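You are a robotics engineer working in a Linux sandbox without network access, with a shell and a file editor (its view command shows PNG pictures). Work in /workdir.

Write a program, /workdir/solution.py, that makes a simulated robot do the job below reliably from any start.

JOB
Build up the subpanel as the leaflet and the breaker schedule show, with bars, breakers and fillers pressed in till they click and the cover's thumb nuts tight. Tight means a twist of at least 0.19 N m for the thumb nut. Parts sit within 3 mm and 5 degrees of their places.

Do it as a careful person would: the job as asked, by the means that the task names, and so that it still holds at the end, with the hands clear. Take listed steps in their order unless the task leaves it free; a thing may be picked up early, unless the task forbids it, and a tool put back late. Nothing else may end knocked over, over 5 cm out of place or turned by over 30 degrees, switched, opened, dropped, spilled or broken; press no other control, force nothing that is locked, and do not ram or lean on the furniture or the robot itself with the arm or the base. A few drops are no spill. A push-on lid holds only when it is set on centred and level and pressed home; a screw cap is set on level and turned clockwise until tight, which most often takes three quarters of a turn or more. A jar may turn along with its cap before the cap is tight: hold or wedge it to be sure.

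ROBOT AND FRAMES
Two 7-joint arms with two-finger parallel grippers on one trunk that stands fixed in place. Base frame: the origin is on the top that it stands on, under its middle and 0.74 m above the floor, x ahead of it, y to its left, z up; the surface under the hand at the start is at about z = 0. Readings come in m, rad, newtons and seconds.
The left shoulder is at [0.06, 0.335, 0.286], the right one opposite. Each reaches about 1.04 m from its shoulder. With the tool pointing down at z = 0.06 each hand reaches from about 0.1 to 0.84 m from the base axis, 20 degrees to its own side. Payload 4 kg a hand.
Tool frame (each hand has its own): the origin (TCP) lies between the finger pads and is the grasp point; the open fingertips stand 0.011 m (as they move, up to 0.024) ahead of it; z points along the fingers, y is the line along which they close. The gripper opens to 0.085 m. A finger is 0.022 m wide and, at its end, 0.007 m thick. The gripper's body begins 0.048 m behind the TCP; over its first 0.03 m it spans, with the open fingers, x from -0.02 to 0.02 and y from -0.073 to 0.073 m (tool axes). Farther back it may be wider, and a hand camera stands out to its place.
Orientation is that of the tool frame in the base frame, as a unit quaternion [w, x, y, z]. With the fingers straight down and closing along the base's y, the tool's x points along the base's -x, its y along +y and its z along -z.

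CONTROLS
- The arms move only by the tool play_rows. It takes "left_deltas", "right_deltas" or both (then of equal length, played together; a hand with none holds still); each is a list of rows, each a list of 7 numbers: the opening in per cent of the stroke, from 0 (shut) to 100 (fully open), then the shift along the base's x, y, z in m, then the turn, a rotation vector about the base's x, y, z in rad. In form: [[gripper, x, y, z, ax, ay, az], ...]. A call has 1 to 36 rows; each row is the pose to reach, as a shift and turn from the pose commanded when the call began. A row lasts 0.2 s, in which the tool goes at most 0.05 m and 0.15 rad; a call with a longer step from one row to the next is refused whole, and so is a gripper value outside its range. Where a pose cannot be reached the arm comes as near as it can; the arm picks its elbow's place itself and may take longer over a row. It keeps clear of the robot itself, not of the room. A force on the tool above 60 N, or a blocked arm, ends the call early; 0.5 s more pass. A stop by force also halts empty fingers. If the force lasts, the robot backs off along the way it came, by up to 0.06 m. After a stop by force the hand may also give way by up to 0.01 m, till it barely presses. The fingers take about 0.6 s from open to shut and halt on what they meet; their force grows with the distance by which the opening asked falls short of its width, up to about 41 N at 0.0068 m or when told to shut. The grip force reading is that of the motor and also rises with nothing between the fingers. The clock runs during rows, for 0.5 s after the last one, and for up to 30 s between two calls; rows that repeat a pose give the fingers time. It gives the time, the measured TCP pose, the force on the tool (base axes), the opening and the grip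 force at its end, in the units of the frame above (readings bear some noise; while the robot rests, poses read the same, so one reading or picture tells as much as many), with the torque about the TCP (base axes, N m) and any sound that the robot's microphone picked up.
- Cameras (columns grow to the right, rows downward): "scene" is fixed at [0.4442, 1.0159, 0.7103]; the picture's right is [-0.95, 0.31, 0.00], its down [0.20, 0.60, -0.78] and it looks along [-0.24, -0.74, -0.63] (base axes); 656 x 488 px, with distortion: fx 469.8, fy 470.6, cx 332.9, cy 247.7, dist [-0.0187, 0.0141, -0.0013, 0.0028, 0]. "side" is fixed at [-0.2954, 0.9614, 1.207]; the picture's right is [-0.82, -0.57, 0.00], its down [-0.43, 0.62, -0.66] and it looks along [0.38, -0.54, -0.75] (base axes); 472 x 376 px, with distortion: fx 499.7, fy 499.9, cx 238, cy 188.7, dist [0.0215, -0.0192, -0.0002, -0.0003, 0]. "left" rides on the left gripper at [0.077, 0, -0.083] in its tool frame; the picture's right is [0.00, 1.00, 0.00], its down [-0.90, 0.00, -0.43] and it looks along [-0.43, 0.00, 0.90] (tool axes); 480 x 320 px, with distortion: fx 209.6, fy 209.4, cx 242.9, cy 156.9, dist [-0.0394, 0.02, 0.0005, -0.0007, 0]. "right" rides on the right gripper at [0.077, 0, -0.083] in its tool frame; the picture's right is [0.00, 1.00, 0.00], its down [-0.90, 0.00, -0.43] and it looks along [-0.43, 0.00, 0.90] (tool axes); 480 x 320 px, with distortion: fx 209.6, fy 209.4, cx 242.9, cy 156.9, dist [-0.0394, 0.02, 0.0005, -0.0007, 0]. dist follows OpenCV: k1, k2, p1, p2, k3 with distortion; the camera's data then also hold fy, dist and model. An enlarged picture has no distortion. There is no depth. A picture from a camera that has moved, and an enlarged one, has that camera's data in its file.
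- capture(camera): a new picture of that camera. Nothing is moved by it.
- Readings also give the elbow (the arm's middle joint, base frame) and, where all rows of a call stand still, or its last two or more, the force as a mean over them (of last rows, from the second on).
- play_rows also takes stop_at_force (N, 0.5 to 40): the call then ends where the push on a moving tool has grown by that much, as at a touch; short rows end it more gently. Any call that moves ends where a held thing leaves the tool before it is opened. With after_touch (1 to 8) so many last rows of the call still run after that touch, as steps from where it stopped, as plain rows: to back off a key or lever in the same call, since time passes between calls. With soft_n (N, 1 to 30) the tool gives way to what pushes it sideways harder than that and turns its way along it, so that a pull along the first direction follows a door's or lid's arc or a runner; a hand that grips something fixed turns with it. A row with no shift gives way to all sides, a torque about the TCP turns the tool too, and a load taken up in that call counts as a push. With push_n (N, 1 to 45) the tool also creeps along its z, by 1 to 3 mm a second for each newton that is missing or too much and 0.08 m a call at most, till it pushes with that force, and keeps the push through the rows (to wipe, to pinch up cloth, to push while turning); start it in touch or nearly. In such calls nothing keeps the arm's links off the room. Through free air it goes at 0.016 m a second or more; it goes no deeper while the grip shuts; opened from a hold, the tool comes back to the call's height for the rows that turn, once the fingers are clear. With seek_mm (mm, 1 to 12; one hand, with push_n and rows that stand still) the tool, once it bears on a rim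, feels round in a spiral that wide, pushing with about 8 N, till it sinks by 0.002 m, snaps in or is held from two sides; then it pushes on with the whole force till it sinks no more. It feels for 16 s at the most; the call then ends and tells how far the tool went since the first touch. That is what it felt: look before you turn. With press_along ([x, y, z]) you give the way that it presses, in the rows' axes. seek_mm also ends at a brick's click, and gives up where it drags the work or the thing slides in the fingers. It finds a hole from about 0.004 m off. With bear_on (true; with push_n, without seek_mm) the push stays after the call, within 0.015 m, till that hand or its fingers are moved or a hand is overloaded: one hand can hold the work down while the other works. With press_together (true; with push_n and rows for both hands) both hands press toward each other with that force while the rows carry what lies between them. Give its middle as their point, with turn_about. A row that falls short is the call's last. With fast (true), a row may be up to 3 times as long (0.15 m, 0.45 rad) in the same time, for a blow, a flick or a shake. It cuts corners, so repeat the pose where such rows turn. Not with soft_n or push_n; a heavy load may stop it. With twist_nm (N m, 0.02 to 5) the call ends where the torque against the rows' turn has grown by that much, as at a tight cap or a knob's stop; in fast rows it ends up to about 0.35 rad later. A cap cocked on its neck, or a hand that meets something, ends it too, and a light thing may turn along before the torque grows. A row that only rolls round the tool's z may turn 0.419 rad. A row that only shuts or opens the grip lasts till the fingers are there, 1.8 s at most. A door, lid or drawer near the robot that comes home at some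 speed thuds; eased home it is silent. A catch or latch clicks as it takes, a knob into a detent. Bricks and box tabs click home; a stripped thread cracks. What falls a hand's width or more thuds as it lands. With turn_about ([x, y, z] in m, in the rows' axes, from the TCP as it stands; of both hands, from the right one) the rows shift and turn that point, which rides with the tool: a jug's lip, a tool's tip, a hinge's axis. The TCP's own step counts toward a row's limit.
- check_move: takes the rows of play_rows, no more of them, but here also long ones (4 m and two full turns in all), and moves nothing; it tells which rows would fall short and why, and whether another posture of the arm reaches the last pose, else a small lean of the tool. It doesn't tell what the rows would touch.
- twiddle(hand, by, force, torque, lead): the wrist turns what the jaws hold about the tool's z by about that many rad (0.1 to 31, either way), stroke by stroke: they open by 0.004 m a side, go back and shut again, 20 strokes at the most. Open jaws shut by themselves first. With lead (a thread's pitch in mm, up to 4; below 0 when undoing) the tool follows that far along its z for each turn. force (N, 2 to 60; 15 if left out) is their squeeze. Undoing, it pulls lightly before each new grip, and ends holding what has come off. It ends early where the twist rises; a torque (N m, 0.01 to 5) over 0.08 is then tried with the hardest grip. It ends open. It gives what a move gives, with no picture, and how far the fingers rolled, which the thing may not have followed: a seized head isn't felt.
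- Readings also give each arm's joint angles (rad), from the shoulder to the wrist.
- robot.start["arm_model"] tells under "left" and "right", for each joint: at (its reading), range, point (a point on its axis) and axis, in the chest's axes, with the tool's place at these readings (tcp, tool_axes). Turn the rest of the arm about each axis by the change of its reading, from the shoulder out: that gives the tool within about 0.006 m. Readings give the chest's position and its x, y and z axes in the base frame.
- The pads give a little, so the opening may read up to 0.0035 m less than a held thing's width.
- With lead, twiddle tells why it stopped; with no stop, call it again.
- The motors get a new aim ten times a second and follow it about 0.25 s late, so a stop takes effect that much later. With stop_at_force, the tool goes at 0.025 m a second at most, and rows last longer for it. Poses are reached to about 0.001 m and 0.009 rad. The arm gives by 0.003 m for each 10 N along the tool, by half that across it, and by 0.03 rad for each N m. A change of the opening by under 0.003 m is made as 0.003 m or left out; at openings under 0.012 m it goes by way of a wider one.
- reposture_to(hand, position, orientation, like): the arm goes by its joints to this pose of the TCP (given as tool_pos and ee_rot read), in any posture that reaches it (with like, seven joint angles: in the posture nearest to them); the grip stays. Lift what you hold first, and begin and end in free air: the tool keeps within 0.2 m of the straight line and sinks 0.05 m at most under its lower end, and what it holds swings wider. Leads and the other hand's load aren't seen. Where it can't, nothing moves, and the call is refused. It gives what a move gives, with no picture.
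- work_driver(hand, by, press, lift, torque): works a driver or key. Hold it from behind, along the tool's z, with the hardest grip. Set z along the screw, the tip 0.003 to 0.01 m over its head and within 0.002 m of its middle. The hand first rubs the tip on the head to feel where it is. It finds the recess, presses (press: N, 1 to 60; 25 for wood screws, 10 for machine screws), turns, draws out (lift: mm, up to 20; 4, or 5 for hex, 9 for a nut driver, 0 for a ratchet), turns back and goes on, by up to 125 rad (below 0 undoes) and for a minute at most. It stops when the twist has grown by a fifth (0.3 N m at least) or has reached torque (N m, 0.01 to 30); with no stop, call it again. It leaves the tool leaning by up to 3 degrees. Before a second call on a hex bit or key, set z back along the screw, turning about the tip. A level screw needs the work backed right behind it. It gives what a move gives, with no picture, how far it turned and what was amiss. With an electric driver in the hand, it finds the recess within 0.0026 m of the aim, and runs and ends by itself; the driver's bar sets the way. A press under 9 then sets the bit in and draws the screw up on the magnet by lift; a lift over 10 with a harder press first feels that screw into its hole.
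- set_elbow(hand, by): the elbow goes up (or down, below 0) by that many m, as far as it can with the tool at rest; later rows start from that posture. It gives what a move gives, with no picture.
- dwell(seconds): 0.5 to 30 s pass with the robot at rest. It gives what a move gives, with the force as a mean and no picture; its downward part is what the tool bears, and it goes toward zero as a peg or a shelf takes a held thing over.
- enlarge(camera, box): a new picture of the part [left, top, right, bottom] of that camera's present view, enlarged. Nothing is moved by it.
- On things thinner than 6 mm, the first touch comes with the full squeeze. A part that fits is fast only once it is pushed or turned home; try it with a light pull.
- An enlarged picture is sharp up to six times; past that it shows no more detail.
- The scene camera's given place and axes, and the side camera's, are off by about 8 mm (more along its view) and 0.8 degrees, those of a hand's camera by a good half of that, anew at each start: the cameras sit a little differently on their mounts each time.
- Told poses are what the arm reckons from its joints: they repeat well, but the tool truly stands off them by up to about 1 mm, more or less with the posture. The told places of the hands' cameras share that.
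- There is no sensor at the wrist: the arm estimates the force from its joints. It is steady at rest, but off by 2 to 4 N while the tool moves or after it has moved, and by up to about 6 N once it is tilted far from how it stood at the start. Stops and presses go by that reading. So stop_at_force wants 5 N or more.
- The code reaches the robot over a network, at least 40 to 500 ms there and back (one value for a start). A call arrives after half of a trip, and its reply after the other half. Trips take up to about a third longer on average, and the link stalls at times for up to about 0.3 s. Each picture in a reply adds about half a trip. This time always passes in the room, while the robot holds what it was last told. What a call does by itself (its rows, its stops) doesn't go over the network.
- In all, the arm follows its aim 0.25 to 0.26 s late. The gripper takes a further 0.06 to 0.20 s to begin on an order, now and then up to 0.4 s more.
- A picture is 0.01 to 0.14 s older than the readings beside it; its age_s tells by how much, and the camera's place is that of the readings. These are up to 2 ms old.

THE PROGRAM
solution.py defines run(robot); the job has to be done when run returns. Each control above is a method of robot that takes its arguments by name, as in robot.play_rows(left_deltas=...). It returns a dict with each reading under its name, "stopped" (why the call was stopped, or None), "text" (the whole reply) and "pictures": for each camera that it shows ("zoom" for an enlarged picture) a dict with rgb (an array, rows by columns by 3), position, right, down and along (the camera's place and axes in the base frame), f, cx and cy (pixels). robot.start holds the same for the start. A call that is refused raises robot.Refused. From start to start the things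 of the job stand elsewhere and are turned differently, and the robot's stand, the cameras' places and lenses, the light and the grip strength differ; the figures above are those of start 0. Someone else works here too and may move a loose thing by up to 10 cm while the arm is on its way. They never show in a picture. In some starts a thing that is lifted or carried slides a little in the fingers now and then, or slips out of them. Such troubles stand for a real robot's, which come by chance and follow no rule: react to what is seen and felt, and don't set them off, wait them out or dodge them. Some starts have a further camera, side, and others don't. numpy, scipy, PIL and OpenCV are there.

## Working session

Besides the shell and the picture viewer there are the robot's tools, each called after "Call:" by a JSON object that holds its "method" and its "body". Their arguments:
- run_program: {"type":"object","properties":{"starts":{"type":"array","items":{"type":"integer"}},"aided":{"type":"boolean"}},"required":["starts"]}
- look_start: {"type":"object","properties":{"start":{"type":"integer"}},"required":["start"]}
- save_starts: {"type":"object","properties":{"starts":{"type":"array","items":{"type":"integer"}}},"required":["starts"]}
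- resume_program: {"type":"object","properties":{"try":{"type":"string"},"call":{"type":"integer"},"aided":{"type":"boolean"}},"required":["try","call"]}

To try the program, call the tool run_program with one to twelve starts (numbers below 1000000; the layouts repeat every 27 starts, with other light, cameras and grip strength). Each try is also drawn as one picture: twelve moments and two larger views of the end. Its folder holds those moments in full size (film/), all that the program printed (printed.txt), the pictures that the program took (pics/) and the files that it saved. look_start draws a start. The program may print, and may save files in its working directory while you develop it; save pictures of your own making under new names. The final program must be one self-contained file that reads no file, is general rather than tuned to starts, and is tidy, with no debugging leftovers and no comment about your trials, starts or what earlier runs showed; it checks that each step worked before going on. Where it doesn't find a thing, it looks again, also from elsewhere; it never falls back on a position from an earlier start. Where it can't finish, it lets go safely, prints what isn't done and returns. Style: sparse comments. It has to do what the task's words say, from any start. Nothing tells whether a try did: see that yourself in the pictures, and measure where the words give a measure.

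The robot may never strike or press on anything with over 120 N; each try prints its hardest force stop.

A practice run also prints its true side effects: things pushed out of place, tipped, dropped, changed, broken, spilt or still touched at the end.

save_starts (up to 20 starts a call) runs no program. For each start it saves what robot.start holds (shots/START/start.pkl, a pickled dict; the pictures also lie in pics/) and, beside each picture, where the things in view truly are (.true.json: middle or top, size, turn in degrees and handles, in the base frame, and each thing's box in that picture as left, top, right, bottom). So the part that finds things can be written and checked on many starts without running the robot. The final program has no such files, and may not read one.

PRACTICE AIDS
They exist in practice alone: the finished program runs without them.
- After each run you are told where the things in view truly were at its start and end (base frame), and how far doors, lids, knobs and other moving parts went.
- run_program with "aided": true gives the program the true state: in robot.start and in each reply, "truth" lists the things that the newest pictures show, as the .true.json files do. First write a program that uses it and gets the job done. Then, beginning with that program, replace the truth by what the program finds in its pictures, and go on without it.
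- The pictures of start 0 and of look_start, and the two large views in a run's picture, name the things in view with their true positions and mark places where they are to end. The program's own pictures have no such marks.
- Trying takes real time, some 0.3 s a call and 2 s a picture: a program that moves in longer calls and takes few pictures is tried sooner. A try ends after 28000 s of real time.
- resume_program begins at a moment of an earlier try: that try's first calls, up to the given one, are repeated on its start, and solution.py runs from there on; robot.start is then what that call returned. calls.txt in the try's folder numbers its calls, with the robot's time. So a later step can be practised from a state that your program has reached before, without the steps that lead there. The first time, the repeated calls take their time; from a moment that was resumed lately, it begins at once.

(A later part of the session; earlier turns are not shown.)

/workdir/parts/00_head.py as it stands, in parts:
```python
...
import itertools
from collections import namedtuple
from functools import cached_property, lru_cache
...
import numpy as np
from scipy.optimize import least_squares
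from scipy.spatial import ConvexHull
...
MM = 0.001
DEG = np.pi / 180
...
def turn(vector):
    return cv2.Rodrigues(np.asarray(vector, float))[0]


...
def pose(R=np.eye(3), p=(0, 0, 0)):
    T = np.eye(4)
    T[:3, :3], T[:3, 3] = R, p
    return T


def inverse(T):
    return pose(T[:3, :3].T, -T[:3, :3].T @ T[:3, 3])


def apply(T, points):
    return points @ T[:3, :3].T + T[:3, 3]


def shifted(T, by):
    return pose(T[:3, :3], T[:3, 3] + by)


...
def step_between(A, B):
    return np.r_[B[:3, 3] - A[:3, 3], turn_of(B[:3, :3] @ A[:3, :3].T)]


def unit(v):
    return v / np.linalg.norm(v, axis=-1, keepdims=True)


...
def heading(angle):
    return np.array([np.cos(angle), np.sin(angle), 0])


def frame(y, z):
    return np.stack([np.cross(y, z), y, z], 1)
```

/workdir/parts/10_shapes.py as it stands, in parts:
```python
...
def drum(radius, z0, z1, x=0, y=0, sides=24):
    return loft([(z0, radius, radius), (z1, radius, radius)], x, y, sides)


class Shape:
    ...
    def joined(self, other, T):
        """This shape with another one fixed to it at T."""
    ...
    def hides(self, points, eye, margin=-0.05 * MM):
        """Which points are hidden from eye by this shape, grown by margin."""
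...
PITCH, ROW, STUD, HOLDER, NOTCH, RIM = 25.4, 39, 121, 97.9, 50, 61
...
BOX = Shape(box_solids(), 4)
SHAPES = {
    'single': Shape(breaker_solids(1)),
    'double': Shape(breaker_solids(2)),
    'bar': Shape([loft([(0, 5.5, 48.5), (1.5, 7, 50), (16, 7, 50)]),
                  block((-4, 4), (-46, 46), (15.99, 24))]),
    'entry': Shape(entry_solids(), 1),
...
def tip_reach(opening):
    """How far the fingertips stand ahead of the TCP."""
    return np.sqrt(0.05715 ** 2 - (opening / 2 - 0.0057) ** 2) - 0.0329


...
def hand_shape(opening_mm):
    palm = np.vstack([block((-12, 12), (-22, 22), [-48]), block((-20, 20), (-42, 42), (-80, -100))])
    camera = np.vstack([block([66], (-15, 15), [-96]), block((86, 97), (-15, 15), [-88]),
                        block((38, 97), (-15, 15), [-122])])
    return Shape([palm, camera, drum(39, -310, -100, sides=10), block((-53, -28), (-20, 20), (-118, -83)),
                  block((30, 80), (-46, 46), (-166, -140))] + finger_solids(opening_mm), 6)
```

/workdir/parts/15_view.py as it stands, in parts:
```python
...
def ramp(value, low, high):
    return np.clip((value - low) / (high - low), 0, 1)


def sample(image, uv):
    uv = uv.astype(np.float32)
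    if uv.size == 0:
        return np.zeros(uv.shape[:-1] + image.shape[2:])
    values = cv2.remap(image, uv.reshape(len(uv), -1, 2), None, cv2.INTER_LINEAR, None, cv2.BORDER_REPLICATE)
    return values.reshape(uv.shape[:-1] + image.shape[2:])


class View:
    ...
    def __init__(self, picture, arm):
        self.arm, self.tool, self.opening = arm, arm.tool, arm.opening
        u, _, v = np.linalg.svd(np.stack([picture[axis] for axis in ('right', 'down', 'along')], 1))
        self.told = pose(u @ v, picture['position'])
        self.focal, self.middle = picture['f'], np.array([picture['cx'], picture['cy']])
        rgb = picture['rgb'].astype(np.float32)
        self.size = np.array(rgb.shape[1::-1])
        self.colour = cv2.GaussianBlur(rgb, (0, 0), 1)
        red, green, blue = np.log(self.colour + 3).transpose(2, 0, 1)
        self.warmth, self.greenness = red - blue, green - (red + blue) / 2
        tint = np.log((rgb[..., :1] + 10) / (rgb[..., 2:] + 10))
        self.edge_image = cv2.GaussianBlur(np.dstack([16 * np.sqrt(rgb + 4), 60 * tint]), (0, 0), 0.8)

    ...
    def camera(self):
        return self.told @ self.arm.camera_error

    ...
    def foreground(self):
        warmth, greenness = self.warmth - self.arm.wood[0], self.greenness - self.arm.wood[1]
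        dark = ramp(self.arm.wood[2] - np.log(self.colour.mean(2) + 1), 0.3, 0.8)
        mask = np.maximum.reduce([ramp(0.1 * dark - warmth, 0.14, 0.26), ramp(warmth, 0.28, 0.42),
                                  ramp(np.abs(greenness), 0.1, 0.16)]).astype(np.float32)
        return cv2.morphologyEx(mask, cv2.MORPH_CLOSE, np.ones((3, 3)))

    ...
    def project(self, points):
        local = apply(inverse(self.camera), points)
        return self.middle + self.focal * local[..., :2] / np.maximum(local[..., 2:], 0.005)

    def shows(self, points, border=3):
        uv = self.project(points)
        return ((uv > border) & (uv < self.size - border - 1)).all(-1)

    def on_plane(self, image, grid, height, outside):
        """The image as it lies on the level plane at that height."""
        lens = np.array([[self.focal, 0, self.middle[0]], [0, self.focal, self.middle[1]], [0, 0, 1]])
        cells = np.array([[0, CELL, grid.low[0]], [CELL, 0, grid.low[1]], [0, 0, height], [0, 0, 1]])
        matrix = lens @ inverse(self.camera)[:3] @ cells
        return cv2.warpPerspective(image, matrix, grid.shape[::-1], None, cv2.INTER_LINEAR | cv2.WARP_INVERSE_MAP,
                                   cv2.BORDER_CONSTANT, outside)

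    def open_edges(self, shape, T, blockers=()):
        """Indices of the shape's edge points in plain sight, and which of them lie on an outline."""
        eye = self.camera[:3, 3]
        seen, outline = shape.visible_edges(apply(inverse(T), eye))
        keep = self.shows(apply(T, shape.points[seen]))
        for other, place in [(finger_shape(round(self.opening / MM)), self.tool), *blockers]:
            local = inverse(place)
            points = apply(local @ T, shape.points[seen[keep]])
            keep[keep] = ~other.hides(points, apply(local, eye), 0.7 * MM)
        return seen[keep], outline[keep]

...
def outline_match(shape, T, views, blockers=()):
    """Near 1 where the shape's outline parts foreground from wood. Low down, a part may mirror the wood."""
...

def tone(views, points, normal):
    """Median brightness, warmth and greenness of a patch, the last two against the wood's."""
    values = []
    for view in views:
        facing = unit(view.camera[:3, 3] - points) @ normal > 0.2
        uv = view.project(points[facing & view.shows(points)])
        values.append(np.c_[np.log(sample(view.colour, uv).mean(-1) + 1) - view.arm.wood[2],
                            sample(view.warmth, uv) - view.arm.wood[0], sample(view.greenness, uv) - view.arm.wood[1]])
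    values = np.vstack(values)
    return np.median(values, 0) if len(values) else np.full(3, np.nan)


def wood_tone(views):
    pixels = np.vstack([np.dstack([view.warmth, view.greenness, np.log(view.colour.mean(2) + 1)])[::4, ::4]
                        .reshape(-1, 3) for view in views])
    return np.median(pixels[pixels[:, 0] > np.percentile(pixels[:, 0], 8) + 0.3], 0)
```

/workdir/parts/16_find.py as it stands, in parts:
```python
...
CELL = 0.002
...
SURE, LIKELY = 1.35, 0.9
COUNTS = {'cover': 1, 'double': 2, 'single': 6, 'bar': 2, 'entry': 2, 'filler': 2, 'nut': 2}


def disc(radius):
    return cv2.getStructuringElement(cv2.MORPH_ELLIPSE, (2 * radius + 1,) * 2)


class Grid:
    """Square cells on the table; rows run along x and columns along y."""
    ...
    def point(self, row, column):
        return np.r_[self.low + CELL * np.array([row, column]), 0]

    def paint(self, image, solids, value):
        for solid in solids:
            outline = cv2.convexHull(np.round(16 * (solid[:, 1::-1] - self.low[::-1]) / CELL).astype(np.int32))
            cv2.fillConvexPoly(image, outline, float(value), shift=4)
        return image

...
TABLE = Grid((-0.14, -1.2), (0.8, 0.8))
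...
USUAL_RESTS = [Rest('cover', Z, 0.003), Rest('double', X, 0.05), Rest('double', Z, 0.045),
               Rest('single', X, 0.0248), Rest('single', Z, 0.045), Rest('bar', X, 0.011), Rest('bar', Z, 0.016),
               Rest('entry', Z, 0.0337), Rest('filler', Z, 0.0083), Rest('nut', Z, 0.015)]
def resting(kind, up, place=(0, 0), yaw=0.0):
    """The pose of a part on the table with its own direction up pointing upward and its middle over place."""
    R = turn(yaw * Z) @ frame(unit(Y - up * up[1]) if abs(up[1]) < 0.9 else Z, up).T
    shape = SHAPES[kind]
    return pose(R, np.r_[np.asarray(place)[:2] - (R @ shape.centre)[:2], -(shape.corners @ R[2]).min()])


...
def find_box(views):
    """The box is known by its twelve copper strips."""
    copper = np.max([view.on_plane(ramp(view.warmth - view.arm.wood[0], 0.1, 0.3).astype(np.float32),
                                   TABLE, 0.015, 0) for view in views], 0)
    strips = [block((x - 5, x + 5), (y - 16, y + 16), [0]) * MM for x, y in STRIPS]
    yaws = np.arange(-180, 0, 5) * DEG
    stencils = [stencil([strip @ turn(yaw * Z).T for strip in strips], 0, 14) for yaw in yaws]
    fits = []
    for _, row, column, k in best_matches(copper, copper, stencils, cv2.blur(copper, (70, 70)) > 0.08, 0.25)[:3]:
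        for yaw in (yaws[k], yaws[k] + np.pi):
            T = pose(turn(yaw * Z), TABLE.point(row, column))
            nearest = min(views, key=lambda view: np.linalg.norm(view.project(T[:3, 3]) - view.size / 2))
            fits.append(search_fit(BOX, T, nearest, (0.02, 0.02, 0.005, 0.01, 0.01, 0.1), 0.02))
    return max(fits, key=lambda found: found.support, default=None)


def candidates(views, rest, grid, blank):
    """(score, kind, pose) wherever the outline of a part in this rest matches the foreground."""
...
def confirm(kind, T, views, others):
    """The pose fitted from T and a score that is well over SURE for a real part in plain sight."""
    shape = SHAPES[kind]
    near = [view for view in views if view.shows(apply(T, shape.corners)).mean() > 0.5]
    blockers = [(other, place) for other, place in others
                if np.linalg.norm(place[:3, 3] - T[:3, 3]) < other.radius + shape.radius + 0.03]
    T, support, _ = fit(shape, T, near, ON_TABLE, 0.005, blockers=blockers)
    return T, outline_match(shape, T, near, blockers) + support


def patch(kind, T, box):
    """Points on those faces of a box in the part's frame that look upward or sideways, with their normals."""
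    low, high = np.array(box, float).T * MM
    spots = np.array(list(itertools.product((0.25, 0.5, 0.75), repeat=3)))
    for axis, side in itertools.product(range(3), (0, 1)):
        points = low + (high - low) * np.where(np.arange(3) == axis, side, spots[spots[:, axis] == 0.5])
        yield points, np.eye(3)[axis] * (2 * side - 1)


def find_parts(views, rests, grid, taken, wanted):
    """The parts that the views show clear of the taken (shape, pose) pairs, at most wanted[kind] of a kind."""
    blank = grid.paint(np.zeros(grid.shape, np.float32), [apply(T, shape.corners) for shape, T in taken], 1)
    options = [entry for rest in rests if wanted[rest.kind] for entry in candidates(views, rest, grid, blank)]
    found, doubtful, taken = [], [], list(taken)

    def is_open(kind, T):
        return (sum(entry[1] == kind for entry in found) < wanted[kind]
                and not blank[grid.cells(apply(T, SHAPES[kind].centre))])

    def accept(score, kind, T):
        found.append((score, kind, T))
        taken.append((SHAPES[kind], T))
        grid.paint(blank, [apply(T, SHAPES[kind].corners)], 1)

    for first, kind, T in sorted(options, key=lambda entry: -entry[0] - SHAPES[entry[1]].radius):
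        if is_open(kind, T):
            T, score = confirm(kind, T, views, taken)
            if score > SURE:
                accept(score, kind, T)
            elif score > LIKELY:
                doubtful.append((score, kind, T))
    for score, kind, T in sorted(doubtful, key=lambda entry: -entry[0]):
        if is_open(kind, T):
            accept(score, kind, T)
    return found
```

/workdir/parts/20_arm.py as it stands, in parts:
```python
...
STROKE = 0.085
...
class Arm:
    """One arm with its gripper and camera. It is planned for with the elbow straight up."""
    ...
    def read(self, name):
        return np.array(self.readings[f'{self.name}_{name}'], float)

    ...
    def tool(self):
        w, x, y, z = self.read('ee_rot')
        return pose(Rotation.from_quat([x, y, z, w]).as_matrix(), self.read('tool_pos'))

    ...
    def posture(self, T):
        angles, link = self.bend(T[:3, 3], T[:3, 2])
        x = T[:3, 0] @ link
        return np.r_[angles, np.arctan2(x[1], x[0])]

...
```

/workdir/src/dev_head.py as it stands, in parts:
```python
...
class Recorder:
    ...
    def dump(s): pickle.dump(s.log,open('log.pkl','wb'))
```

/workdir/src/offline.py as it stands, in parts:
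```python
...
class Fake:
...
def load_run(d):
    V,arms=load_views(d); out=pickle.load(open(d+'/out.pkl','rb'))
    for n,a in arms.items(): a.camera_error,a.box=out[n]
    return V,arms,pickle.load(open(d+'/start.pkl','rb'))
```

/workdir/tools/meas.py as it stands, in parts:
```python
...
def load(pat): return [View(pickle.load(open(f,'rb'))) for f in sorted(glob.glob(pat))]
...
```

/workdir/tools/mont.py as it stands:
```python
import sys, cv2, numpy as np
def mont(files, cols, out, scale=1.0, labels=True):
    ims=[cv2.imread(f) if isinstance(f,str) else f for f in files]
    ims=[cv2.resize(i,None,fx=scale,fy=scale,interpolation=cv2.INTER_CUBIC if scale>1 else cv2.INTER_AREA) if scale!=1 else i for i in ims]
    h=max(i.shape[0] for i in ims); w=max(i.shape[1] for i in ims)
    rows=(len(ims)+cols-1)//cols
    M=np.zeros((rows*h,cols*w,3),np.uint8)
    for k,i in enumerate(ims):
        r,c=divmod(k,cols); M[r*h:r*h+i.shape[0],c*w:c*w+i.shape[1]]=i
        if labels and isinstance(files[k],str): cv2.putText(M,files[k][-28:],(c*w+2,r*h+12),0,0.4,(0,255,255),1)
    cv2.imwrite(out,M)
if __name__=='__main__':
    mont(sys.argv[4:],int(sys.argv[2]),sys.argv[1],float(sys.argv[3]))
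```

```bash
cd /workdir; python3 - <<'E'
s=open('parts/16_find.py').read()
i=s.index('def patch('); j=s.index('def find_parts(')
s=s[:i]+'''def name_of(kind, T, views):
    """Breakers are told apart by the colours of body and toggle, bars by their bases."""
    shape = SHAPES[kind]
    if kind == 'bar':
        return 'ground bar' if tone(views, shape, T, ((-7, 7), (-50, 50), (1.5, 16)))[2] > 0.12 else 'neutral bar'
    if kind in ('single', 'double'):
        wide = 12.7 * (kind == 'double')
        body = tone(views, shape, T, ((-12.4 - wide, 12.4 + wide), (-38, 38), (6, 45)))
        toggle = tone(views, shape, T, ((-4.5 - wide, 4.5 + wide), (-3.9, 3.9), (60, 70.7)))
        return (body, toggle)
    if kind == 'nut':
        return tone(views, shape, T, ((-12, 12), (-12, 12), (5, 15)))
    return tone(views, shape, T, np.c_[shape.corners.min(0), shape.corners.max(0)] / MM)


'''+s[j:]
open('parts/16_find.py','w').write(s)
s=open('parts/15_view.py').read()
i=s.index('def tone('); j=s.index('def wood_tone(')
s=s[:i]+'''def tone(views, shape, T, ranges):
    """Brightness, warmth and greenness against the wood's, of the faces of a block of the shape (mm)."""
    low, high = np.array(ranges, float).T * MM
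    spots = np.array(list(itertools.product((0.3, 0.4, 0.6, 0.7), repeat=3)))
    values, weights = [np.zeros(3)], [1e-6]
    for view, axis, side in itertools.product(views, range(3), (0, 1)):
        points = low + (high - low) * np.unique(np.where(np.arange(3) == axis, side, spots), axis=0)
        normal, eye = np.eye(3)[axis] * (2 * side - 1), apply(inverse(T), view.camera[:3, 3])
        points = points[~shape.hides(points + 0.5 * MM * normal, eye) & view.shows(apply(T, points))]
        facing, uv = unit(eye - low) @ normal, view.project(apply(T, points))
        if facing > 0.3 and len(points):
            values.append(np.median([sample(image, uv) for image in (view.brightness, view.warmth, view.greenness)], 1)
                          - view.arm.wood)
            weights.append(len(points) * facing ** 2 * (1.3 + T[2, :3] @ normal) ** 2)
    return np.average(values, 0, weights)


'''+'''def wood_tone(views):
    pixels = np.vstack([np.dstack([view.brightness, view.warmth, view.greenness])[::4, ::4].reshape(-1, 3)
                        for view in views])
    return np.median(pixels[pixels[:, 1] > np.percentile(pixels[:, 1], 8) + 0.3], 0)
'''
s=s.replace('''        self.colour = cv2.GaussianBlur(rgb, (0, 0), 1)
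        red, green, blue = np.log(self.colour + 3).transpose(2, 0, 1)
        self.warmth, self.greenness = red - blue, green - (red + blue) / 2
''','''        red, green, blue = np.log(cv2.GaussianBlur(rgb, (0, 0), 1) + 3).transpose(2, 0, 1)
        self.brightness, self.warmth, self.greenness = (red + green + blue) / 3, red - blue, green - (red + blue) / 2
''')
s=s.replace('''        warmth, greenness = self.warmth - self.arm.wood[0], self.greenness - self.arm.wood[1]
        dark = ramp(self.arm.wood[2] - np.log(self.colour.mean(2) + 1), 0.3, 0.8)
''','''        warmth, greenness = self.warmth - self.arm.wood[1], self.greenness - self.arm.wood[2]
        dark = ramp(self.arm.wood[0] - self.brightness, 0.3, 0.8)
''')
s=s.replace("ramp(np.abs(greenness), 0.1, 0.16)])","ramp(np.abs(greenness), 0.08, 0.14)])")
open('parts/15_view.py','w').write(s)
s=open('parts/16_find.py').read()
s=s.replace("view.arm.wood[0], 0.1, 0.3","view.arm.wood[1], 0.1, 0.3")
open('parts/16_find.py','w').write(s)
E
cat > src/t3.py <<'E'
exec(open('/workdir/src/offline.py').read())
import os
rows={}
for d in sys.argv[1:]:
    V,arms,st=load_run(d)
    if not os.path.exists(d+'/found.pkl'): pickle.dump(find_parts(V,USUAL_RESTS,TABLE,[(BOX,arms['right'].box)],COUNTS),open(d+'/found.pkl','wb'))
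    for sc,k,T in pickle.load(open(d+'/found.pkl','rb')):
        if k in('cover','bar'): continue
        rows.setdefault(k,[]).append(np.r_[np.ravel(name_of(k,T,V))])
for k,r in rows.items():
    r=np.array(r); r=r[np.argsort(r[:,0])]; print(k); print((r*100).round().astype(int).T)
E
python3 src/t3.py runs/010_start*
```

```text
single
[[-168 -150 -119 -107  -91  -90  -88  -86  -83  -77  -76  -71  -70  -70  -66  -58  -55  -51  -46  -41   -5    9   17   18   20   21   24   27   38   40   41   56   63
    66   78]
 [ -35  -33  -38  -42  -38  -41  -44  -43  -43  -45  -45  -43  -45  -44  -41  -44  -45  -47  -41  -42  -46  -47  -46  -45  -46  -46  -46  -47  -46  -47  -36  -35  -37
   -37  -40]
 [  -4   -2   -4   -5   -5   -5   -6   -6   -6   -6   -6   -7   -6   -6   -6   -6   -6   -7   -3   -3   -4   -5   -4   -5   -5   -4   -5   -5   -5   -5   -3   -3   -4
    -4   -4]
 [-212 -173 -112 -112 -102  -95  -74  -77  -89  -57  -64 -117 -159 -100  -55  -31  -48  -83  -91 -159 -145  -40  -40  -30  -48  -33  -25  -24  -25  -89  -65   -7   -3
  -107   31]
 [ -31  -29  -33  -40  -32  -34  -38  -44  -38  -44  -43  -41  -27  -32  -45  -39  -35  -44 -113 -113 -126 -127 -141 -112 -112 -125 -105 -103 -103 -129   83   75   92
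    95   56]
 [  -3   -2   -3   -6   -4   -2   -5   -6   -5   -7   -6   -5   -3   -4   -6   -6   -6   -6   -9   -9  -11   -9   -7  -11  -10   -9   -9  -10  -11   -8   36   33   39
    40   25]]
double
[[-109  -81  -80  -67  -60  -45  -14    4   16   25   25   46]
 [ -44  -46  -46  -45  -46  -46  -40  -47  -46  -45  -46  -46]
 [  -6   -6   -6   -6   -7   -7   -5   -4   -5   -5   -5   -5]
 [-136 -129  -69  -56  -40 -100  -79 -113  -69    0  -88  -85]
 [  76   87   62   68   66   88  -43  -31  -37    0  -37  -44]
 [ -43  -47  -49  -48  -47  -49   -5   -2   -6    0   -5   -5]]
filler
[[-120 -120  -96  -93  -87  -80  -74  -73  -71  -69  -66  -45]
 [ -35  -36  -43  -43  -42  -40  -41  -38  -45  -45  -41  -38]
 [  -3   -3   -4   -4   -5   -5   -5   -5   -5   -5   -5   -5]]
entry
[[-131 -102  -95  -88  -84  -74  -66  -58  -58  -53  -49  -46]
 [ -41  -44  -44  -46  -45  -44  -43  -43  -44  -41  -41  -43]
 [  -4   -4   -5   -5   -5   -6   -5   -5   -6   -5   -5   -5]]
nut
[[-61 -61 -43 -40 -40 -36 -30 -22 -20 -20 -18 -10]
 [ 45  48  41  44  43  41  42  38  41  30  39  42]
 [ 20  20  18  19  19  17  18  15  17  14  17  18]]
```

```bash
cd /workdir; python3 - <<'E'
s=open('parts/16_find.py').read()
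i=s.index('def name_of('); j=s.index('def find_parts(')
s=s[:i]+'''def name_of(kind, T, views):
    """What the part is by its colours, or None where they rule it out."""
    shape = SHAPES[kind]
    if kind in BREAKERS:
        wide = PITCH / 2 * (kind == 'double')
        body = tone(views, shape, T, ((-12.4 - wide, 12.4 + wide), (-38, 38), (6, 45)))
        toggle = tone(views, shape, T, ((-4.5 - wide, 4.5 + wide), (-3.9, 3.9), (60, 70.7)))
        colours = np.r_[body[0], toggle[1:]]
        return min(BREAKERS[kind], key=lambda name: np.nansum(((colours - BREAKERS[kind][name]) * (0.6, 1, 2)) ** 2))
    if kind == 'bar':
        brightness, _, greenness = tone(views, shape, T, ((-7, 7), (-50, 50), (1.5, 16)))
        return 'ground bar' if greenness > 0.12 else 'neutral bar' if brightness > -0.5 else None
    if kind == 'nut':
        _, warmth, greenness = tone(views, shape, T, ((-12, 12), (-12, 12), (5, 15)))
        return 'thumb nut' if warmth > 0.15 and greenness > 0.07 else None
    return {'entry': 'cable entry', 'filler': 'filler', 'cover': 'cover'}[kind]


class Part:
    def __init__(self, kind, name, T, score):
        self.kind, self.name, self.pose, self.score, self.shape = kind, name, T, score, SHAPES[kind]

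    @property
    def centre(self):
        return apply(self.pose, self.shape.centre)


def find_parts(views, rests, grid, taken, wanted):
    """The parts that the views show clear of the taken (shape, pose) pairs; wanted counts them by name."""
    blank = grid.paint(np.zeros(grid.shape, np.float32), [apply(T, shape.corners) for shape, T in taken], 1)
    wanted, taken, found, doubtful = Counter(wanted), list(taken), [], []

    def is_open(kind, T):
        return (any(count > 0 and KINDS[name] == kind for name, count in wanted.items())
                and not blank[grid.cells(apply(T, SHAPES[kind].centre))])

    def accept(part):
        if wanted[part.name] > 0 and is_open(part.kind, part.pose):
            wanted[part.name] -= 1
            found.append(part)
            taken.append((part.shape, part.pose))
            grid.paint(blank, [apply(part.pose, part.shape.corners)], 1)

    kinds = {KINDS[name] for name in +wanted}
    options = [entry for rest in rests if rest.kind in kinds for entry in candidates(views, rest, grid, blank)]
    for first, kind, T in sorted(options, key=lambda entry: -entry[0]):
        if is_open(kind, T) and (first > 0.65 or kind != 'entry' or len(options) < 100):
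            part = confirm(kind, T, views, taken)
            if part.score > SURE:
                accept(part)
            elif part.score > LIKELY:
                doubtful.append(part)
    for part in sorted(doubtful, key=lambda part: -part.score):
        accept(part)
    return found
'''.replace(" and (first > 0.65 or kind != 'entry' or len(options) < 100)","")
s=s.replace('''    """The pose fitted from T and a score that is well over SURE for a real part in plain sight."""''','''    """The part as fitted from T; a real one in plain sight scores over SURE."""''')
s=s.replace('''    return T, outline_match(shape, T, near, blockers) + support
''','''    score = outline_match(shape, T, near, blockers) + support
    name = name_of(kind, T, near) if score > LIKELY else None
    return Part(kind, name, T, score if name else 0)
''')
i=s.index('COUNTS ='); j=s.index('def disc')
s=s[:i]+'''# Brightness of the body, warmth and greenness of the toggle.
BREAKERS = {'single': {'10 A breaker': (0.6, 0.8, 0.35), '15 A breaker': (0.15, -1.15, -0.1),
                       '20 A breaker': (-0.8, -0.37, -0.05)},
            'double': {'30 A breaker': (0.15, -0.38, -0.05), '60 A breaker': (-0.75, 0.75, -0.47)}}
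KINDS = {'cable entry': 'entry', 'neutral bar': 'bar', 'ground bar': 'bar', 'cover': 'cover', 'filler': 'filler',
         'thumb nut': 'nut', **{name: kind for kind in BREAKERS for name in BREAKERS[kind]}}


'''+s[j:]
open('parts/16_find.py','w').write(s)
s=open('parts/15_view.py').read()
s=s.replace("values, weights = [np.zeros(3)], [1e-6]","values, weights = [], []").replace("    return np.average(values, 0, weights)","    return np.average(values, 0, weights) if values else np.full(3, np.nan)")
open('parts/15_view.py','w').write(s)
E
sed -i 's/^from collections import namedtuple/from collections import Counter, namedtuple/' parts/00_head.py
cat > parts/30_table.py <<'E'
# ---------------------------------------------------------------- the table

class Table:
    """What stands on the table: the box with what is built into it, loose parts and other things."""

    def __init__(self, arms):
        self.box, self.built, self.parts = None, BOX, []
        self.clutter = np.zeros(TABLE.shape, np.float32)
        self.posts = [(arm.shoulder, 0.056, 0.36) for arm in arms] + [((0, 0), 0.056, 2)]

    def things(self, without=None):
        return [(self.built, self.box)] + [(part.shape, part.pose) for part in self.parts if part is not without]

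    def map_clutter(self, views):
        """Heights for whatever is neither wood nor a known thing; cards at the back rise toward the wall."""
        bare, odd = np.zeros((2, 2, *TABLE.shape), bool)
        seen = np.zeros(TABLE.shape, bool)
        for view in views:
            mask = (view.foreground > 0.5).astype(np.float32)
            known = view.silhouette(self.things(), 5)
            mask[known & (mask > 0)] = 0.5
            for level, height in enumerate((0.01, 0.025)):
                values = view.on_plane(mask, TABLE, height, np.nan)
                bare[level] |= values < 0.25
                odd[level] |= values > 0.75
                seen |= np.isfinite(values)
        clutter = ((odd & ~bare).any(0) | ~seen).astype(np.uint8)
        own = TABLE.paint(np.zeros_like(clutter), [apply(T, shape.corners) for shape, T in self.things()], 1)
        clutter &= 1 - cv2.dilate(own, disc(5))
        clutter = cv2.morphologyEx(cv2.morphologyEx(clutter, cv2.MORPH_OPEN, disc(1)), cv2.MORPH_CLOSE, disc(9))
        clutter = cv2.morphologyEx(clutter, cv2.MORPH_OPEN, disc(4))
        x = TABLE.low[0] + CELL * np.arange(TABLE.shape[0])[:, None]
        inward = CELL * cv2.distanceTransform(clutter, cv2.DIST_L2, 5)
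        wall = maximum_filter1d(np.where(clutter, 0.66, x).max(0), 250)
        heights = np.where(x > 0.48, np.clip(1.9 * inward, 0.02, 0.28), np.clip(5 * inward, 0.03, 0.05)) * clutter
        self.clutter = np.where(x > wall, 2, heights).astype(np.float32)

    def heights(self, without=None, box=True):
        heights = self.clutter.copy()
        solids = [apply(T, solid) for shape, T in self.things(without)[not box:] for solid in shape.solids]
        for place, radius, height in self.posts:
            solids.append(drum(radius, 0, height, *place[:2], sides=16))
        lifted = np.zeros_like(heights)
        for solid in sorted(solids, key=lambda solid: solid[:, 2].max()):
            TABLE.paint(lifted, [solid], solid[:, 2].max() + 3 * MM)
        return cv2.dilate(np.maximum(heights, lifted), disc(2))

    def spots(self, heights, radius):
        """Places among the job's things with that much bare wood around them, and how much they have."""
        room = CELL * cv2.distanceTransform((heights == 0).astype(np.uint8), cv2.DIST_L2, 5)
        field = cv2.dilate(TABLE.paint(np.zeros(TABLE.shape, np.uint8), [self.field], 1), disc(10))
        cells = 12 * np.argwhere(((room > radius) & (field > 0))[::12, ::12])
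        return np.array([np.r_[TABLE.point(*cell)[:2], room[tuple(cell)]] for cell in cells]).reshape(-1, 3)


def clearance(heights, shape, T):
    points = apply(T, shape.points)
    return (points[:, 2] - heights[TABLE.cells(points)]).min()
E
cat > parts/40_plan.py <<'E'
# ---------------------------------------------------------------- planning

Grasp = namedtuple('Grasp', 'tool width opening')
Move = namedtuple('Move', 'arm grasp goal')
SLACK = 0.1

# Closing axis, width and middle (mm) of the ways to hold a part for moving it.
PINCHES = {'single': [(Y, 76, (0, 0, 28)), (X, 24.8, (0, 0, 30)), (Z, 45, (0, 31, 22.5)), (Z, 45, (0, -31, 22.5))],
           'double': [(Y, 76, (0, 0, 28)), (X, 50.2, (0, 0, 30)), (Z, 45, (0, 31, 22.5)), (Z, 45, (0, -31, 22.5))],
           'bar': [(Z, 24, (0, y, 12)) for y in (0, -24, 24)] + [(X, 14, (0, 0, 9))],
           'entry': [(Y, 13.2, (0, 0, 19)), (X, 38, (0, 0, 19))],
           'filler': [(Y, 29.2, (0, 0, 19)), (X, 7.8, (0, 0, 19)), (Y, 47.4, (0, 0, 7))],
           'nut': [(heading(a * DEG), 25.4, (0, 0, 9)) for a in range(0, 180, 30)],
           'cover': []}


def grasp_at(closing, approach, tip, width):
    opening = min(STROKE, width + 0.016)
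    return Grasp(pose(frame(closing, approach), tip - tip_reach(width) * approach), width, opening)


def seat_grasps(kind):
    """Holds from above with which a part goes into its place."""
    closings, width, tips = {
        'single': ([Y], 40, [(0, 0, 45.5)]), 'double': ([Y], 40, [(0, 0, 45.5)]),
        'bar': ([X], 8, [(0, 24, 16.4), (0, -24, 16.4)]), 'entry': ([Y], 13.2, [(0, 0, 14)]),
        'filler': ([Y], 29.2, [(0, 0, 8.8)]), 'cover': ([X], 24, [(0, 0, 7)]),
        'nut': ([heading(a * DEG) for a in range(0, 180, 30)], 25.4, [(0, 0, 5)])}[kind]
    return [grasp_at(s * closing, -Z, np.array(tip) * MM, width * MM)
            for closing in closings for tip in tips for s in (1, -1)]


def loose_grasps(kind, T):
    """Holds of a part as it lies, with the fingers leaning about their closing axis."""
    up = T[2, :3]
    for closing, width, middle in PINCHES[kind]:
        if abs(closing @ up) < 0.2:
            for lean, s in itertools.product(np.array([0, 20, -20, 35, -35, 45, -45, 55, -55]) * DEG, (1, -1)):
                approach = turn(lean * closing) @ unit(closing * (closing @ up) - up)
                tip = np.array(middle) * MM + 0.006 * approach
                tip += up * max(0, 0.003 + 0.011 * abs(np.sin(lean)) - apply(T, tip)[2])
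                yield grasp_at(s * closing, approach, tip, width * MM)


def is_upright(T):
    return T[2, 2] > 0.97


def turned_seats(kind, seat):
    """The poses in which a part is at its place."""
    angles = {'cover': [0], 'nut': range(0, 360, 30)}.get(kind, [0, 180])
    return [seat @ pose(turn(angle * DEG * Z)) for angle in angles]


class Planner:
    """Finds the next move that brings a part toward its seat."""

    def __init__(self, table, arms, part, seat, barred):
        self.table, self.arms, self.kind, self.barred = table, arms, part.kind, barred
        self.heights = table.heights(part)
        around = table.heights(part, box=False)
        self.seatings = []
        for arm, grasp in itertools.product(arms, seat_grasps(self.kind)):
            ease, goal = max(((self.ease(arm, goal @ grasp.tool, grasp, around), goal)
                              for goal in turned_seats(self.kind, seat)), key=lambda entry: entry[0])
            if ease > 0:
                self.seatings.append((ease, Move(arm, grasp, goal)))

    def ease(self, arm, tool, grasp, heights=None):
        """Above 0 where the arm can come down to the tool pose with the fingers open; the more the better."""
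        slack = arm.slack(tool)
        if slack > SLACK:
            slack = min(slack, arm.slack(shifted(tool, 0.1 * Z)) + 0.05)
        if slack <= SLACK or tool[2, 2] > -0.55:
            return 0
        if any(arm is other and np.abs(step_between(tool, T) * (5, 5, 5, 1, 1, 1)).max() < 0.15
               for other, T in self.barred):
            return 0
        heights = self.heights if heights is None else heights
        if clearance(heights, hand_shape(round(grasp.opening / MM)), tool) < MM:
            return 0
        roomy = clearance(heights, hand_shape(round(grasp.opening / MM) + 8), tool) > 0
        return min(slack, 0.45) + 0.2 * roomy

    def direct(self, T):
        """The best way from T straight into the seat, with its ease."""
        options = [(min(ease, self.ease(move.arm, T @ move.grasp.tool, move.grasp)) + 0.01 * ease, move)
                   for ease, move in self.seatings] if is_upright(T) else []
        return max((entry for entry in options if entry[0] > SLACK), key=lambda entry: entry[0], default=None)

    def holds(self, T):
        options = [(self.ease(arm, T @ grasp.tool, grasp), arm, grasp)
                   for arm, grasp in itertools.product(self.arms, loose_grasps(self.kind, T))]
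        return sorted((entry for entry in options if entry[0] > 0), key=lambda entry: -entry[0])

    def landings(self, arm, grasp, up, near):
        """Poses on the table with up upward at which the arm can let go of the part, the handiest first."""
        if -grasp.tool[:3, 2] @ up < 0.55:
            return
        shape = SHAPES[self.kind]
        flat = apply(resting(self.kind, up), shape.corners)
        spots = self.table.spots(self.heights, np.hypot(flat[:, 0], flat[:, 1]).max() + 0.002)
        reach = np.linalg.norm(spots[:, :2] - arm.shoulder[:2], axis=1)
        costs = (0.3 * np.linalg.norm(spots[:, :2] - near[:2], axis=1) + np.maximum(np.abs(reach - 0.42), 0.1)
                 - 2 * np.minimum(spots[:, 2], 0.07))
        for spot in spots[np.argsort(costs)][:60:2]:
            poses = [resting(self.kind, up, spot, yaw * DEG) for yaw in range(0, 360, 30)]
            for ease, T in sorted(((self.ease(arm, T @ grasp.tool, grasp), T) for T in poses),
                                  key=lambda entry: -entry[0]):
                if ease > 0:
                    yield ease, T

    def set_upright(self, arm, grasp, near):
        """Where to stand the held part so that it can go into its seat from there."""
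        options = []
        for ease, T in itertools.islice(self.landings(arm, grasp, Z, near), 40):
            onward = self.direct(T)
            if onward:
                options.append((min(ease, onward[0]), T))
                if options[-1][0] > 0.5:
                    break
        return max(options, key=lambda entry: entry[0], default=None)

    def by_table(self, T, tries=6):
        options = []
        holds = [entry for entry in self.holds(T) if -entry[2].tool[2, 2] > 0.55]
        for ease, arm, grasp in holds[:tries]:
            landing = self.set_upright(arm, grasp, T[:3, 3])
            if landing:
                options.append((min(ease, landing[0]) + 0.3 * min(-grasp.tool[2, 2], -(T @ grasp.tool)[2, 2]),
                                Move(arm, grasp, landing[1])))
                if options[-1][0] > 0.7:
                    break
        return max(options, key=lambda entry: entry[0], default=None)

    def meeting(self, arm, grasp):
        """Where a bar held on its side is passed to the other hand: (ease, its pose, the other's hold)."""
        other = next(other for other in self.arms if other is not arm)
        end = np.sign(grasp.tool[1, 3])
        theirs = next(hold for hold in seat_grasps('bar') if hold.tool[1, 3] * end < 0 > hold.tool[1, 0] * end)
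        between = unit(-grasp.tool[:3, 2] + Z)
        options = []
        for x, y, yaw in itertools.product((0.24, 0.3, 0.36), np.linspace(-0.15, 0.15, 7), range(0, 360, 15)):
            T = shifted(resting('bar', between, (x, y), yaw * DEG), 0.13 * Z)
            if (T @ grasp.tool)[1, 2] * arm.side < -0.45:
                slack = min(arm.slack(T @ grasp.tool), other.slack(T @ theirs.tool))
                open_box = np.abs(apply(inverse(self.table.box), T[:3, 3])[:2]) < (0.17, 0.15)
                options.append((min(slack, 0.45) - 0.1 * open_box.all() - 0.1 * abs(y), T, theirs))
        return max(options, key=lambda entry: entry[0])

    def by_hand(self, T):
        options = []
        for ease, arm, grasp in self.holds(T) if self.kind == 'bar' else []:
            level = abs(grasp.tool[0, 2]) > 0.99 and grasp.tool[1, 3] * grasp.tool[1, 0] > 0.01
            if level:
                meeting = self.meeting(arm, grasp)
                if meeting[0] > SLACK:
                    options.append((min(ease, meeting[0] + 0.2), Move(arm, grasp, None)))
        return max(options, key=lambda entry: entry[0], default=None)

    def set_aside(self, arm, grasp, T):
        """Where to lay the held part, as it lay at T, so that it is easier to go on from there."""
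        for count, (ease, goal) in enumerate(self.landings(arm, grasp, T[2, :3], self.table.box[:3, 3])):
            if count > 60:
                break
            if ease > 0.3 and (self.by_hand(goal) or self.by_table(goal, 2)):
                return goal

    def next_move(self, T):
        """(what to do, Move) for a part at T, or None."""
        for action, way in (('seat', self.direct), ('pass', self.by_hand), ('set down', self.by_table)):
            option = way(T)
            if option:
                return action, option[1]
        for _, arm, grasp in self.holds(T)[:12]:
            goal = self.set_aside(arm, grasp, T)
            if goal is not None:
                return 'set down', Move(arm, grasp, goal)
E
python3 - <<'E'
s=open('/workdir/parts/15_view.py').read()
s=s.replace('''    def open_edges(''','''    def silhouette(self, things, grow):
        mask = np.zeros(self.size[::-1], np.uint8)
        for shape, T in things:
            if self.shows(apply(T, shape.corners), -20).any():
                for solid in shape.solids:
                    outline = cv2.convexHull(np.round(self.project(apply(T, solid))).astype(np.int32))
                    cv2.fillConvexPoly(mask, outline, 1)
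        return cv2.dilate(mask, disc(grow)) > 0

    def open_edges(''')
s=s.replace('''def sample(image, uv):''','''def disc(radius):
    return cv2.getStructuringElement(cv2.MORPH_ELLIPSE, (2 * radius + 1,) * 2)


def sample(image, uv):''')
open('/workdir/parts/15_view.py','w').write(s)
s=open('/workdir/parts/16_find.py').read()
s=s.replace('''def disc(radius):
    return cv2.getStructuringElement(cv2.MORPH_ELLIPSE, (2 * radius + 1,) * 2)


''','')
open('/workdir/parts/16_find.py','w').write(s)
E
sed -i 's/^from scipy.optimize import least_squares/from scipy.ndimage import maximum_filter1d\nfrom scipy.optimize import least_squares/' parts/00_head.py
cat > parts/45_steps.py <<'E'
def slot(number):
    return (number - 2.5) * PITCH


# The leaflet's steps with the schedule: each part and its place (mm) in the box. The box's x runs
# along the rows from the left, its y toward the notches at the back.
STEPS = [('cable entry', (-NOTCH, 103.45, 27)), ('cable entry', (NOTCH, 103.45, 27)),
         ('neutral bar', (-HOLDER, 0, 3)), ('ground bar', (HOLDER, 0, 3)),
         ('60 A breaker', (slot(0.5), ROW, 15)), ('15 A breaker', (slot(2), ROW, 15)),
         ('20 A breaker', (slot(3), ROW, 15)), ('10 A breaker', (slot(4), ROW, 15)),
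         ('20 A breaker', (slot(1), -ROW, 15)), ('30 A breaker', (slot(2.5), -ROW, 15)),
         ('15 A breaker', (slot(4), -ROW, 15)), ('20 A breaker', (slot(5), -ROW, 15)),
         ('cover', (0, 0, RIM)),
         ('filler', (slot(5), ROW, 57.5)), ('filler', (slot(0), -ROW, 57.5)),
         ('thumb nut', (-STUD, 0, 64)), ('thumb nut', (STUD, 0, 64))]
E
cat > src/t4.py <<'E'
exec(open('/workdir/src/offline.py').read())
import os
ims=[]
for d in sys.argv[1:]:
    V,fa,st=load_run(d); arms=[Arm(Fake(st),n,st) for n in('left','right')]
    tb=Table(arms); tb.box=fa['right'].box; t=time.time()
    if os.path.exists(d+'/parts.pkl'): tb.parts=[Part(*a) for a in pickle.load(open(d+'/parts.pkl','rb'))]
    else:
        tb.parts=find_parts(V,USUAL_RESTS,TABLE,tb.things(),Counter(n for n,_ in STEPS)); pickle.dump([(p.kind,p.name,p.pose,p.score) for p in tb.parts],open(d+'/parts.pkl','wb'))
    t=time.time()-t
    tb.field=np.vstack([apply(T,s.corners) for s,T in tb.things()]); tb.map_clutter(V)
    ims.append(cv2.applyColorMap((np.sqrt(tb.heights().clip(0,0.3)/0.3)*255).astype(np.uint8),cv2.COLORMAP_JET)); out=[]; t1=time.time()
    for name,p in STEPS:
        seat=tb.box@pose(p=np.array(p)*MM); c=[q for q in tb.parts if q.name==name]
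        if not c: out.append(name[:2]+':MISSING'); continue
        part=c[0]; txt=name[:2]+':'
        for _ in range(4):
            P=Planner(tb,arms,part,seat,[]); m=P.next_move(part.pose)
            if m is None: txt+='FAIL%s'%(part.centre[:2]*100).round(); break
            act,mv=m; txt+=mv.arm.name[0].upper()+{'seat':'s','pass':'p','set down':'d'}[act]
            if act=='seat': break
            if act=='pass':
                e,T,g=P.meeting(mv.arm,mv.grasp); other=[a for a in arms if a is not mv.arm][0]
                if any(m.arm is other and np.allclose(m.grasp.tool,g.tool) for _,m in P.seatings): txt+='s'; break
                part.pose=P.set_upright(other,g,tb.box[:3,3])[1]; txt+='d'
            else: part.pose=mv.goal
        tb.parts.remove(part); tb.built=tb.built.joined(part.shape,pose(p=np.array(p)*MM)); out.append(txt)
    print(d[-7:],round(t),round(time.time()-t1),*out)
mont(ims[:6],2,'v/a.png',0.8)
E
python3 src/t4.py runs/010_start*
```

```text
_start0 28 13 ca:LdLs ca:Ls ne:RpdRs gr:Rps 60:RdRs 15:LdLs 20:LdRs 10:LdRs 20:RdLdRs 30:RdRs 15:RdRs 20:RdRs co:FAIL[38. 38.] fi:RdLs fi:RdRs th:RdRs th:LsTraceback (most recent call last):
  File "/workdir/src/t4.py", line 25, in <module>
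    part.pose=P.set_upright(other,g,tb.box[:3,3])[1]; txt+='d'
              ~~~~~~~~~~~~~~~~~~~~~~~~~~~~~~~~~~~^^^
TypeError: 'NoneType' object is not subscriptable
```

View /workdir/v/a.png

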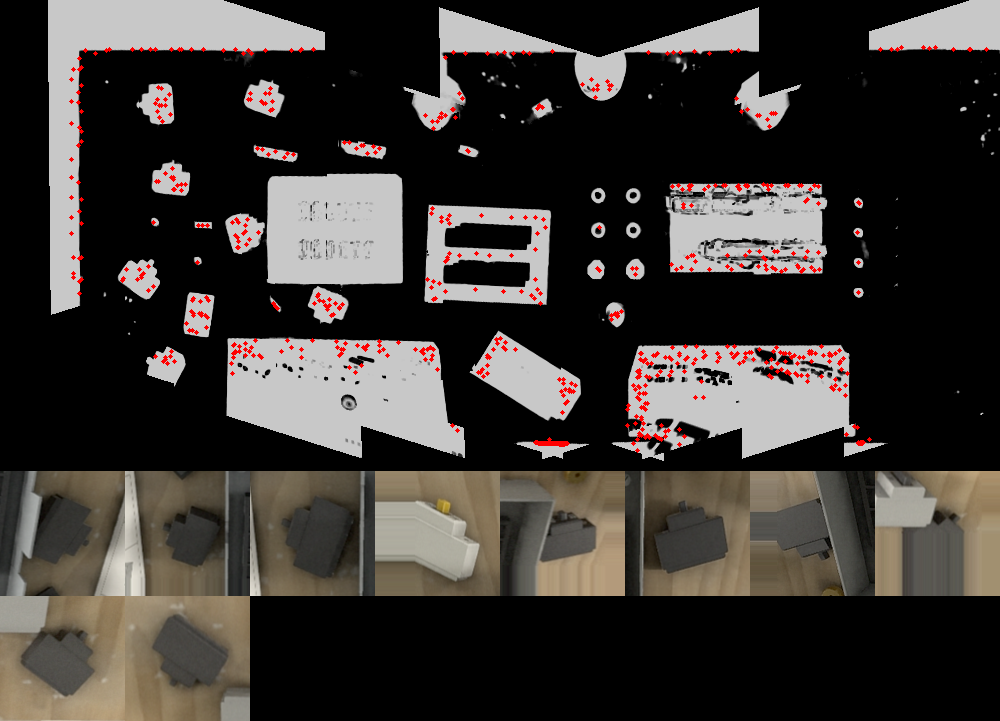

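```bash
cd /workdir; cat > src/t5.py <<'E'
exec(open('/workdir/src/offline.py').read())
def world(d):
    V,fa,st=load_run(d); arms=[Arm(Fake(st),n,st) for n in('left','right')]
    tb=Table(arms); tb.box=fa['right'].box
    tb.parts=[Part(*a) for a in pickle.load(open(d+'/parts.pkl','rb'))]
    tb.field=np.vstack([apply(T,s.corners) for s,T in tb.things()]); tb.map_clutter(V); return tb,arms,V
def hm(tb): return cv2.applyColorMap((np.sqrt(tb.heights().clip(0,0.3)/0.3)*255).astype(np.uint8),cv2.COLORMAP_JET)
E
python3 - <<'E'
exec(open('src/t5.py').read())
tb,arms,V=world('runs/010_start0'); c=[p for p in tb.parts if p.kind=='cover'][0]; seat=tb.box@pose(p=(0,0,0.061))
P=Planner(tb,arms,c,seat,[]); print(len(P.seatings))
for a in arms:
    for g in seat_grasps('cover'): print(a.posture(c.pose@g.tool),a.posture(seat@g.tool),clearance(P.heights,hand_shape(40),c.pose@g.tool))
mont([hm(tb),hm(world('runs/010_start1')[0])],1,'v/a.png')
E
```

```text
4
[0.15 0.57 0.   2.27 0.01 0.31 1.81] [-0.68  0.42  0.    2.18 -0.    0.54 -0.68] 0.00941556149433492
[ 0.15  0.57  0.    2.27  0.01  0.31 -1.33] [-0.68  0.42  0.    2.18 -0.    0.54  2.46] 0.00941556149433492
[1.15 1.5  0.   0.   0.   1.64 2.82] [1.05 0.72 0.   1.54 0.   0.88 1.04] 0.00941556149433492
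[ 1.15  1.5   0.    0.    0.    1.64 -0.32] [ 1.05  0.72  0.    1.54  0.    0.88 -2.1 ] 0.00941556149433492
```

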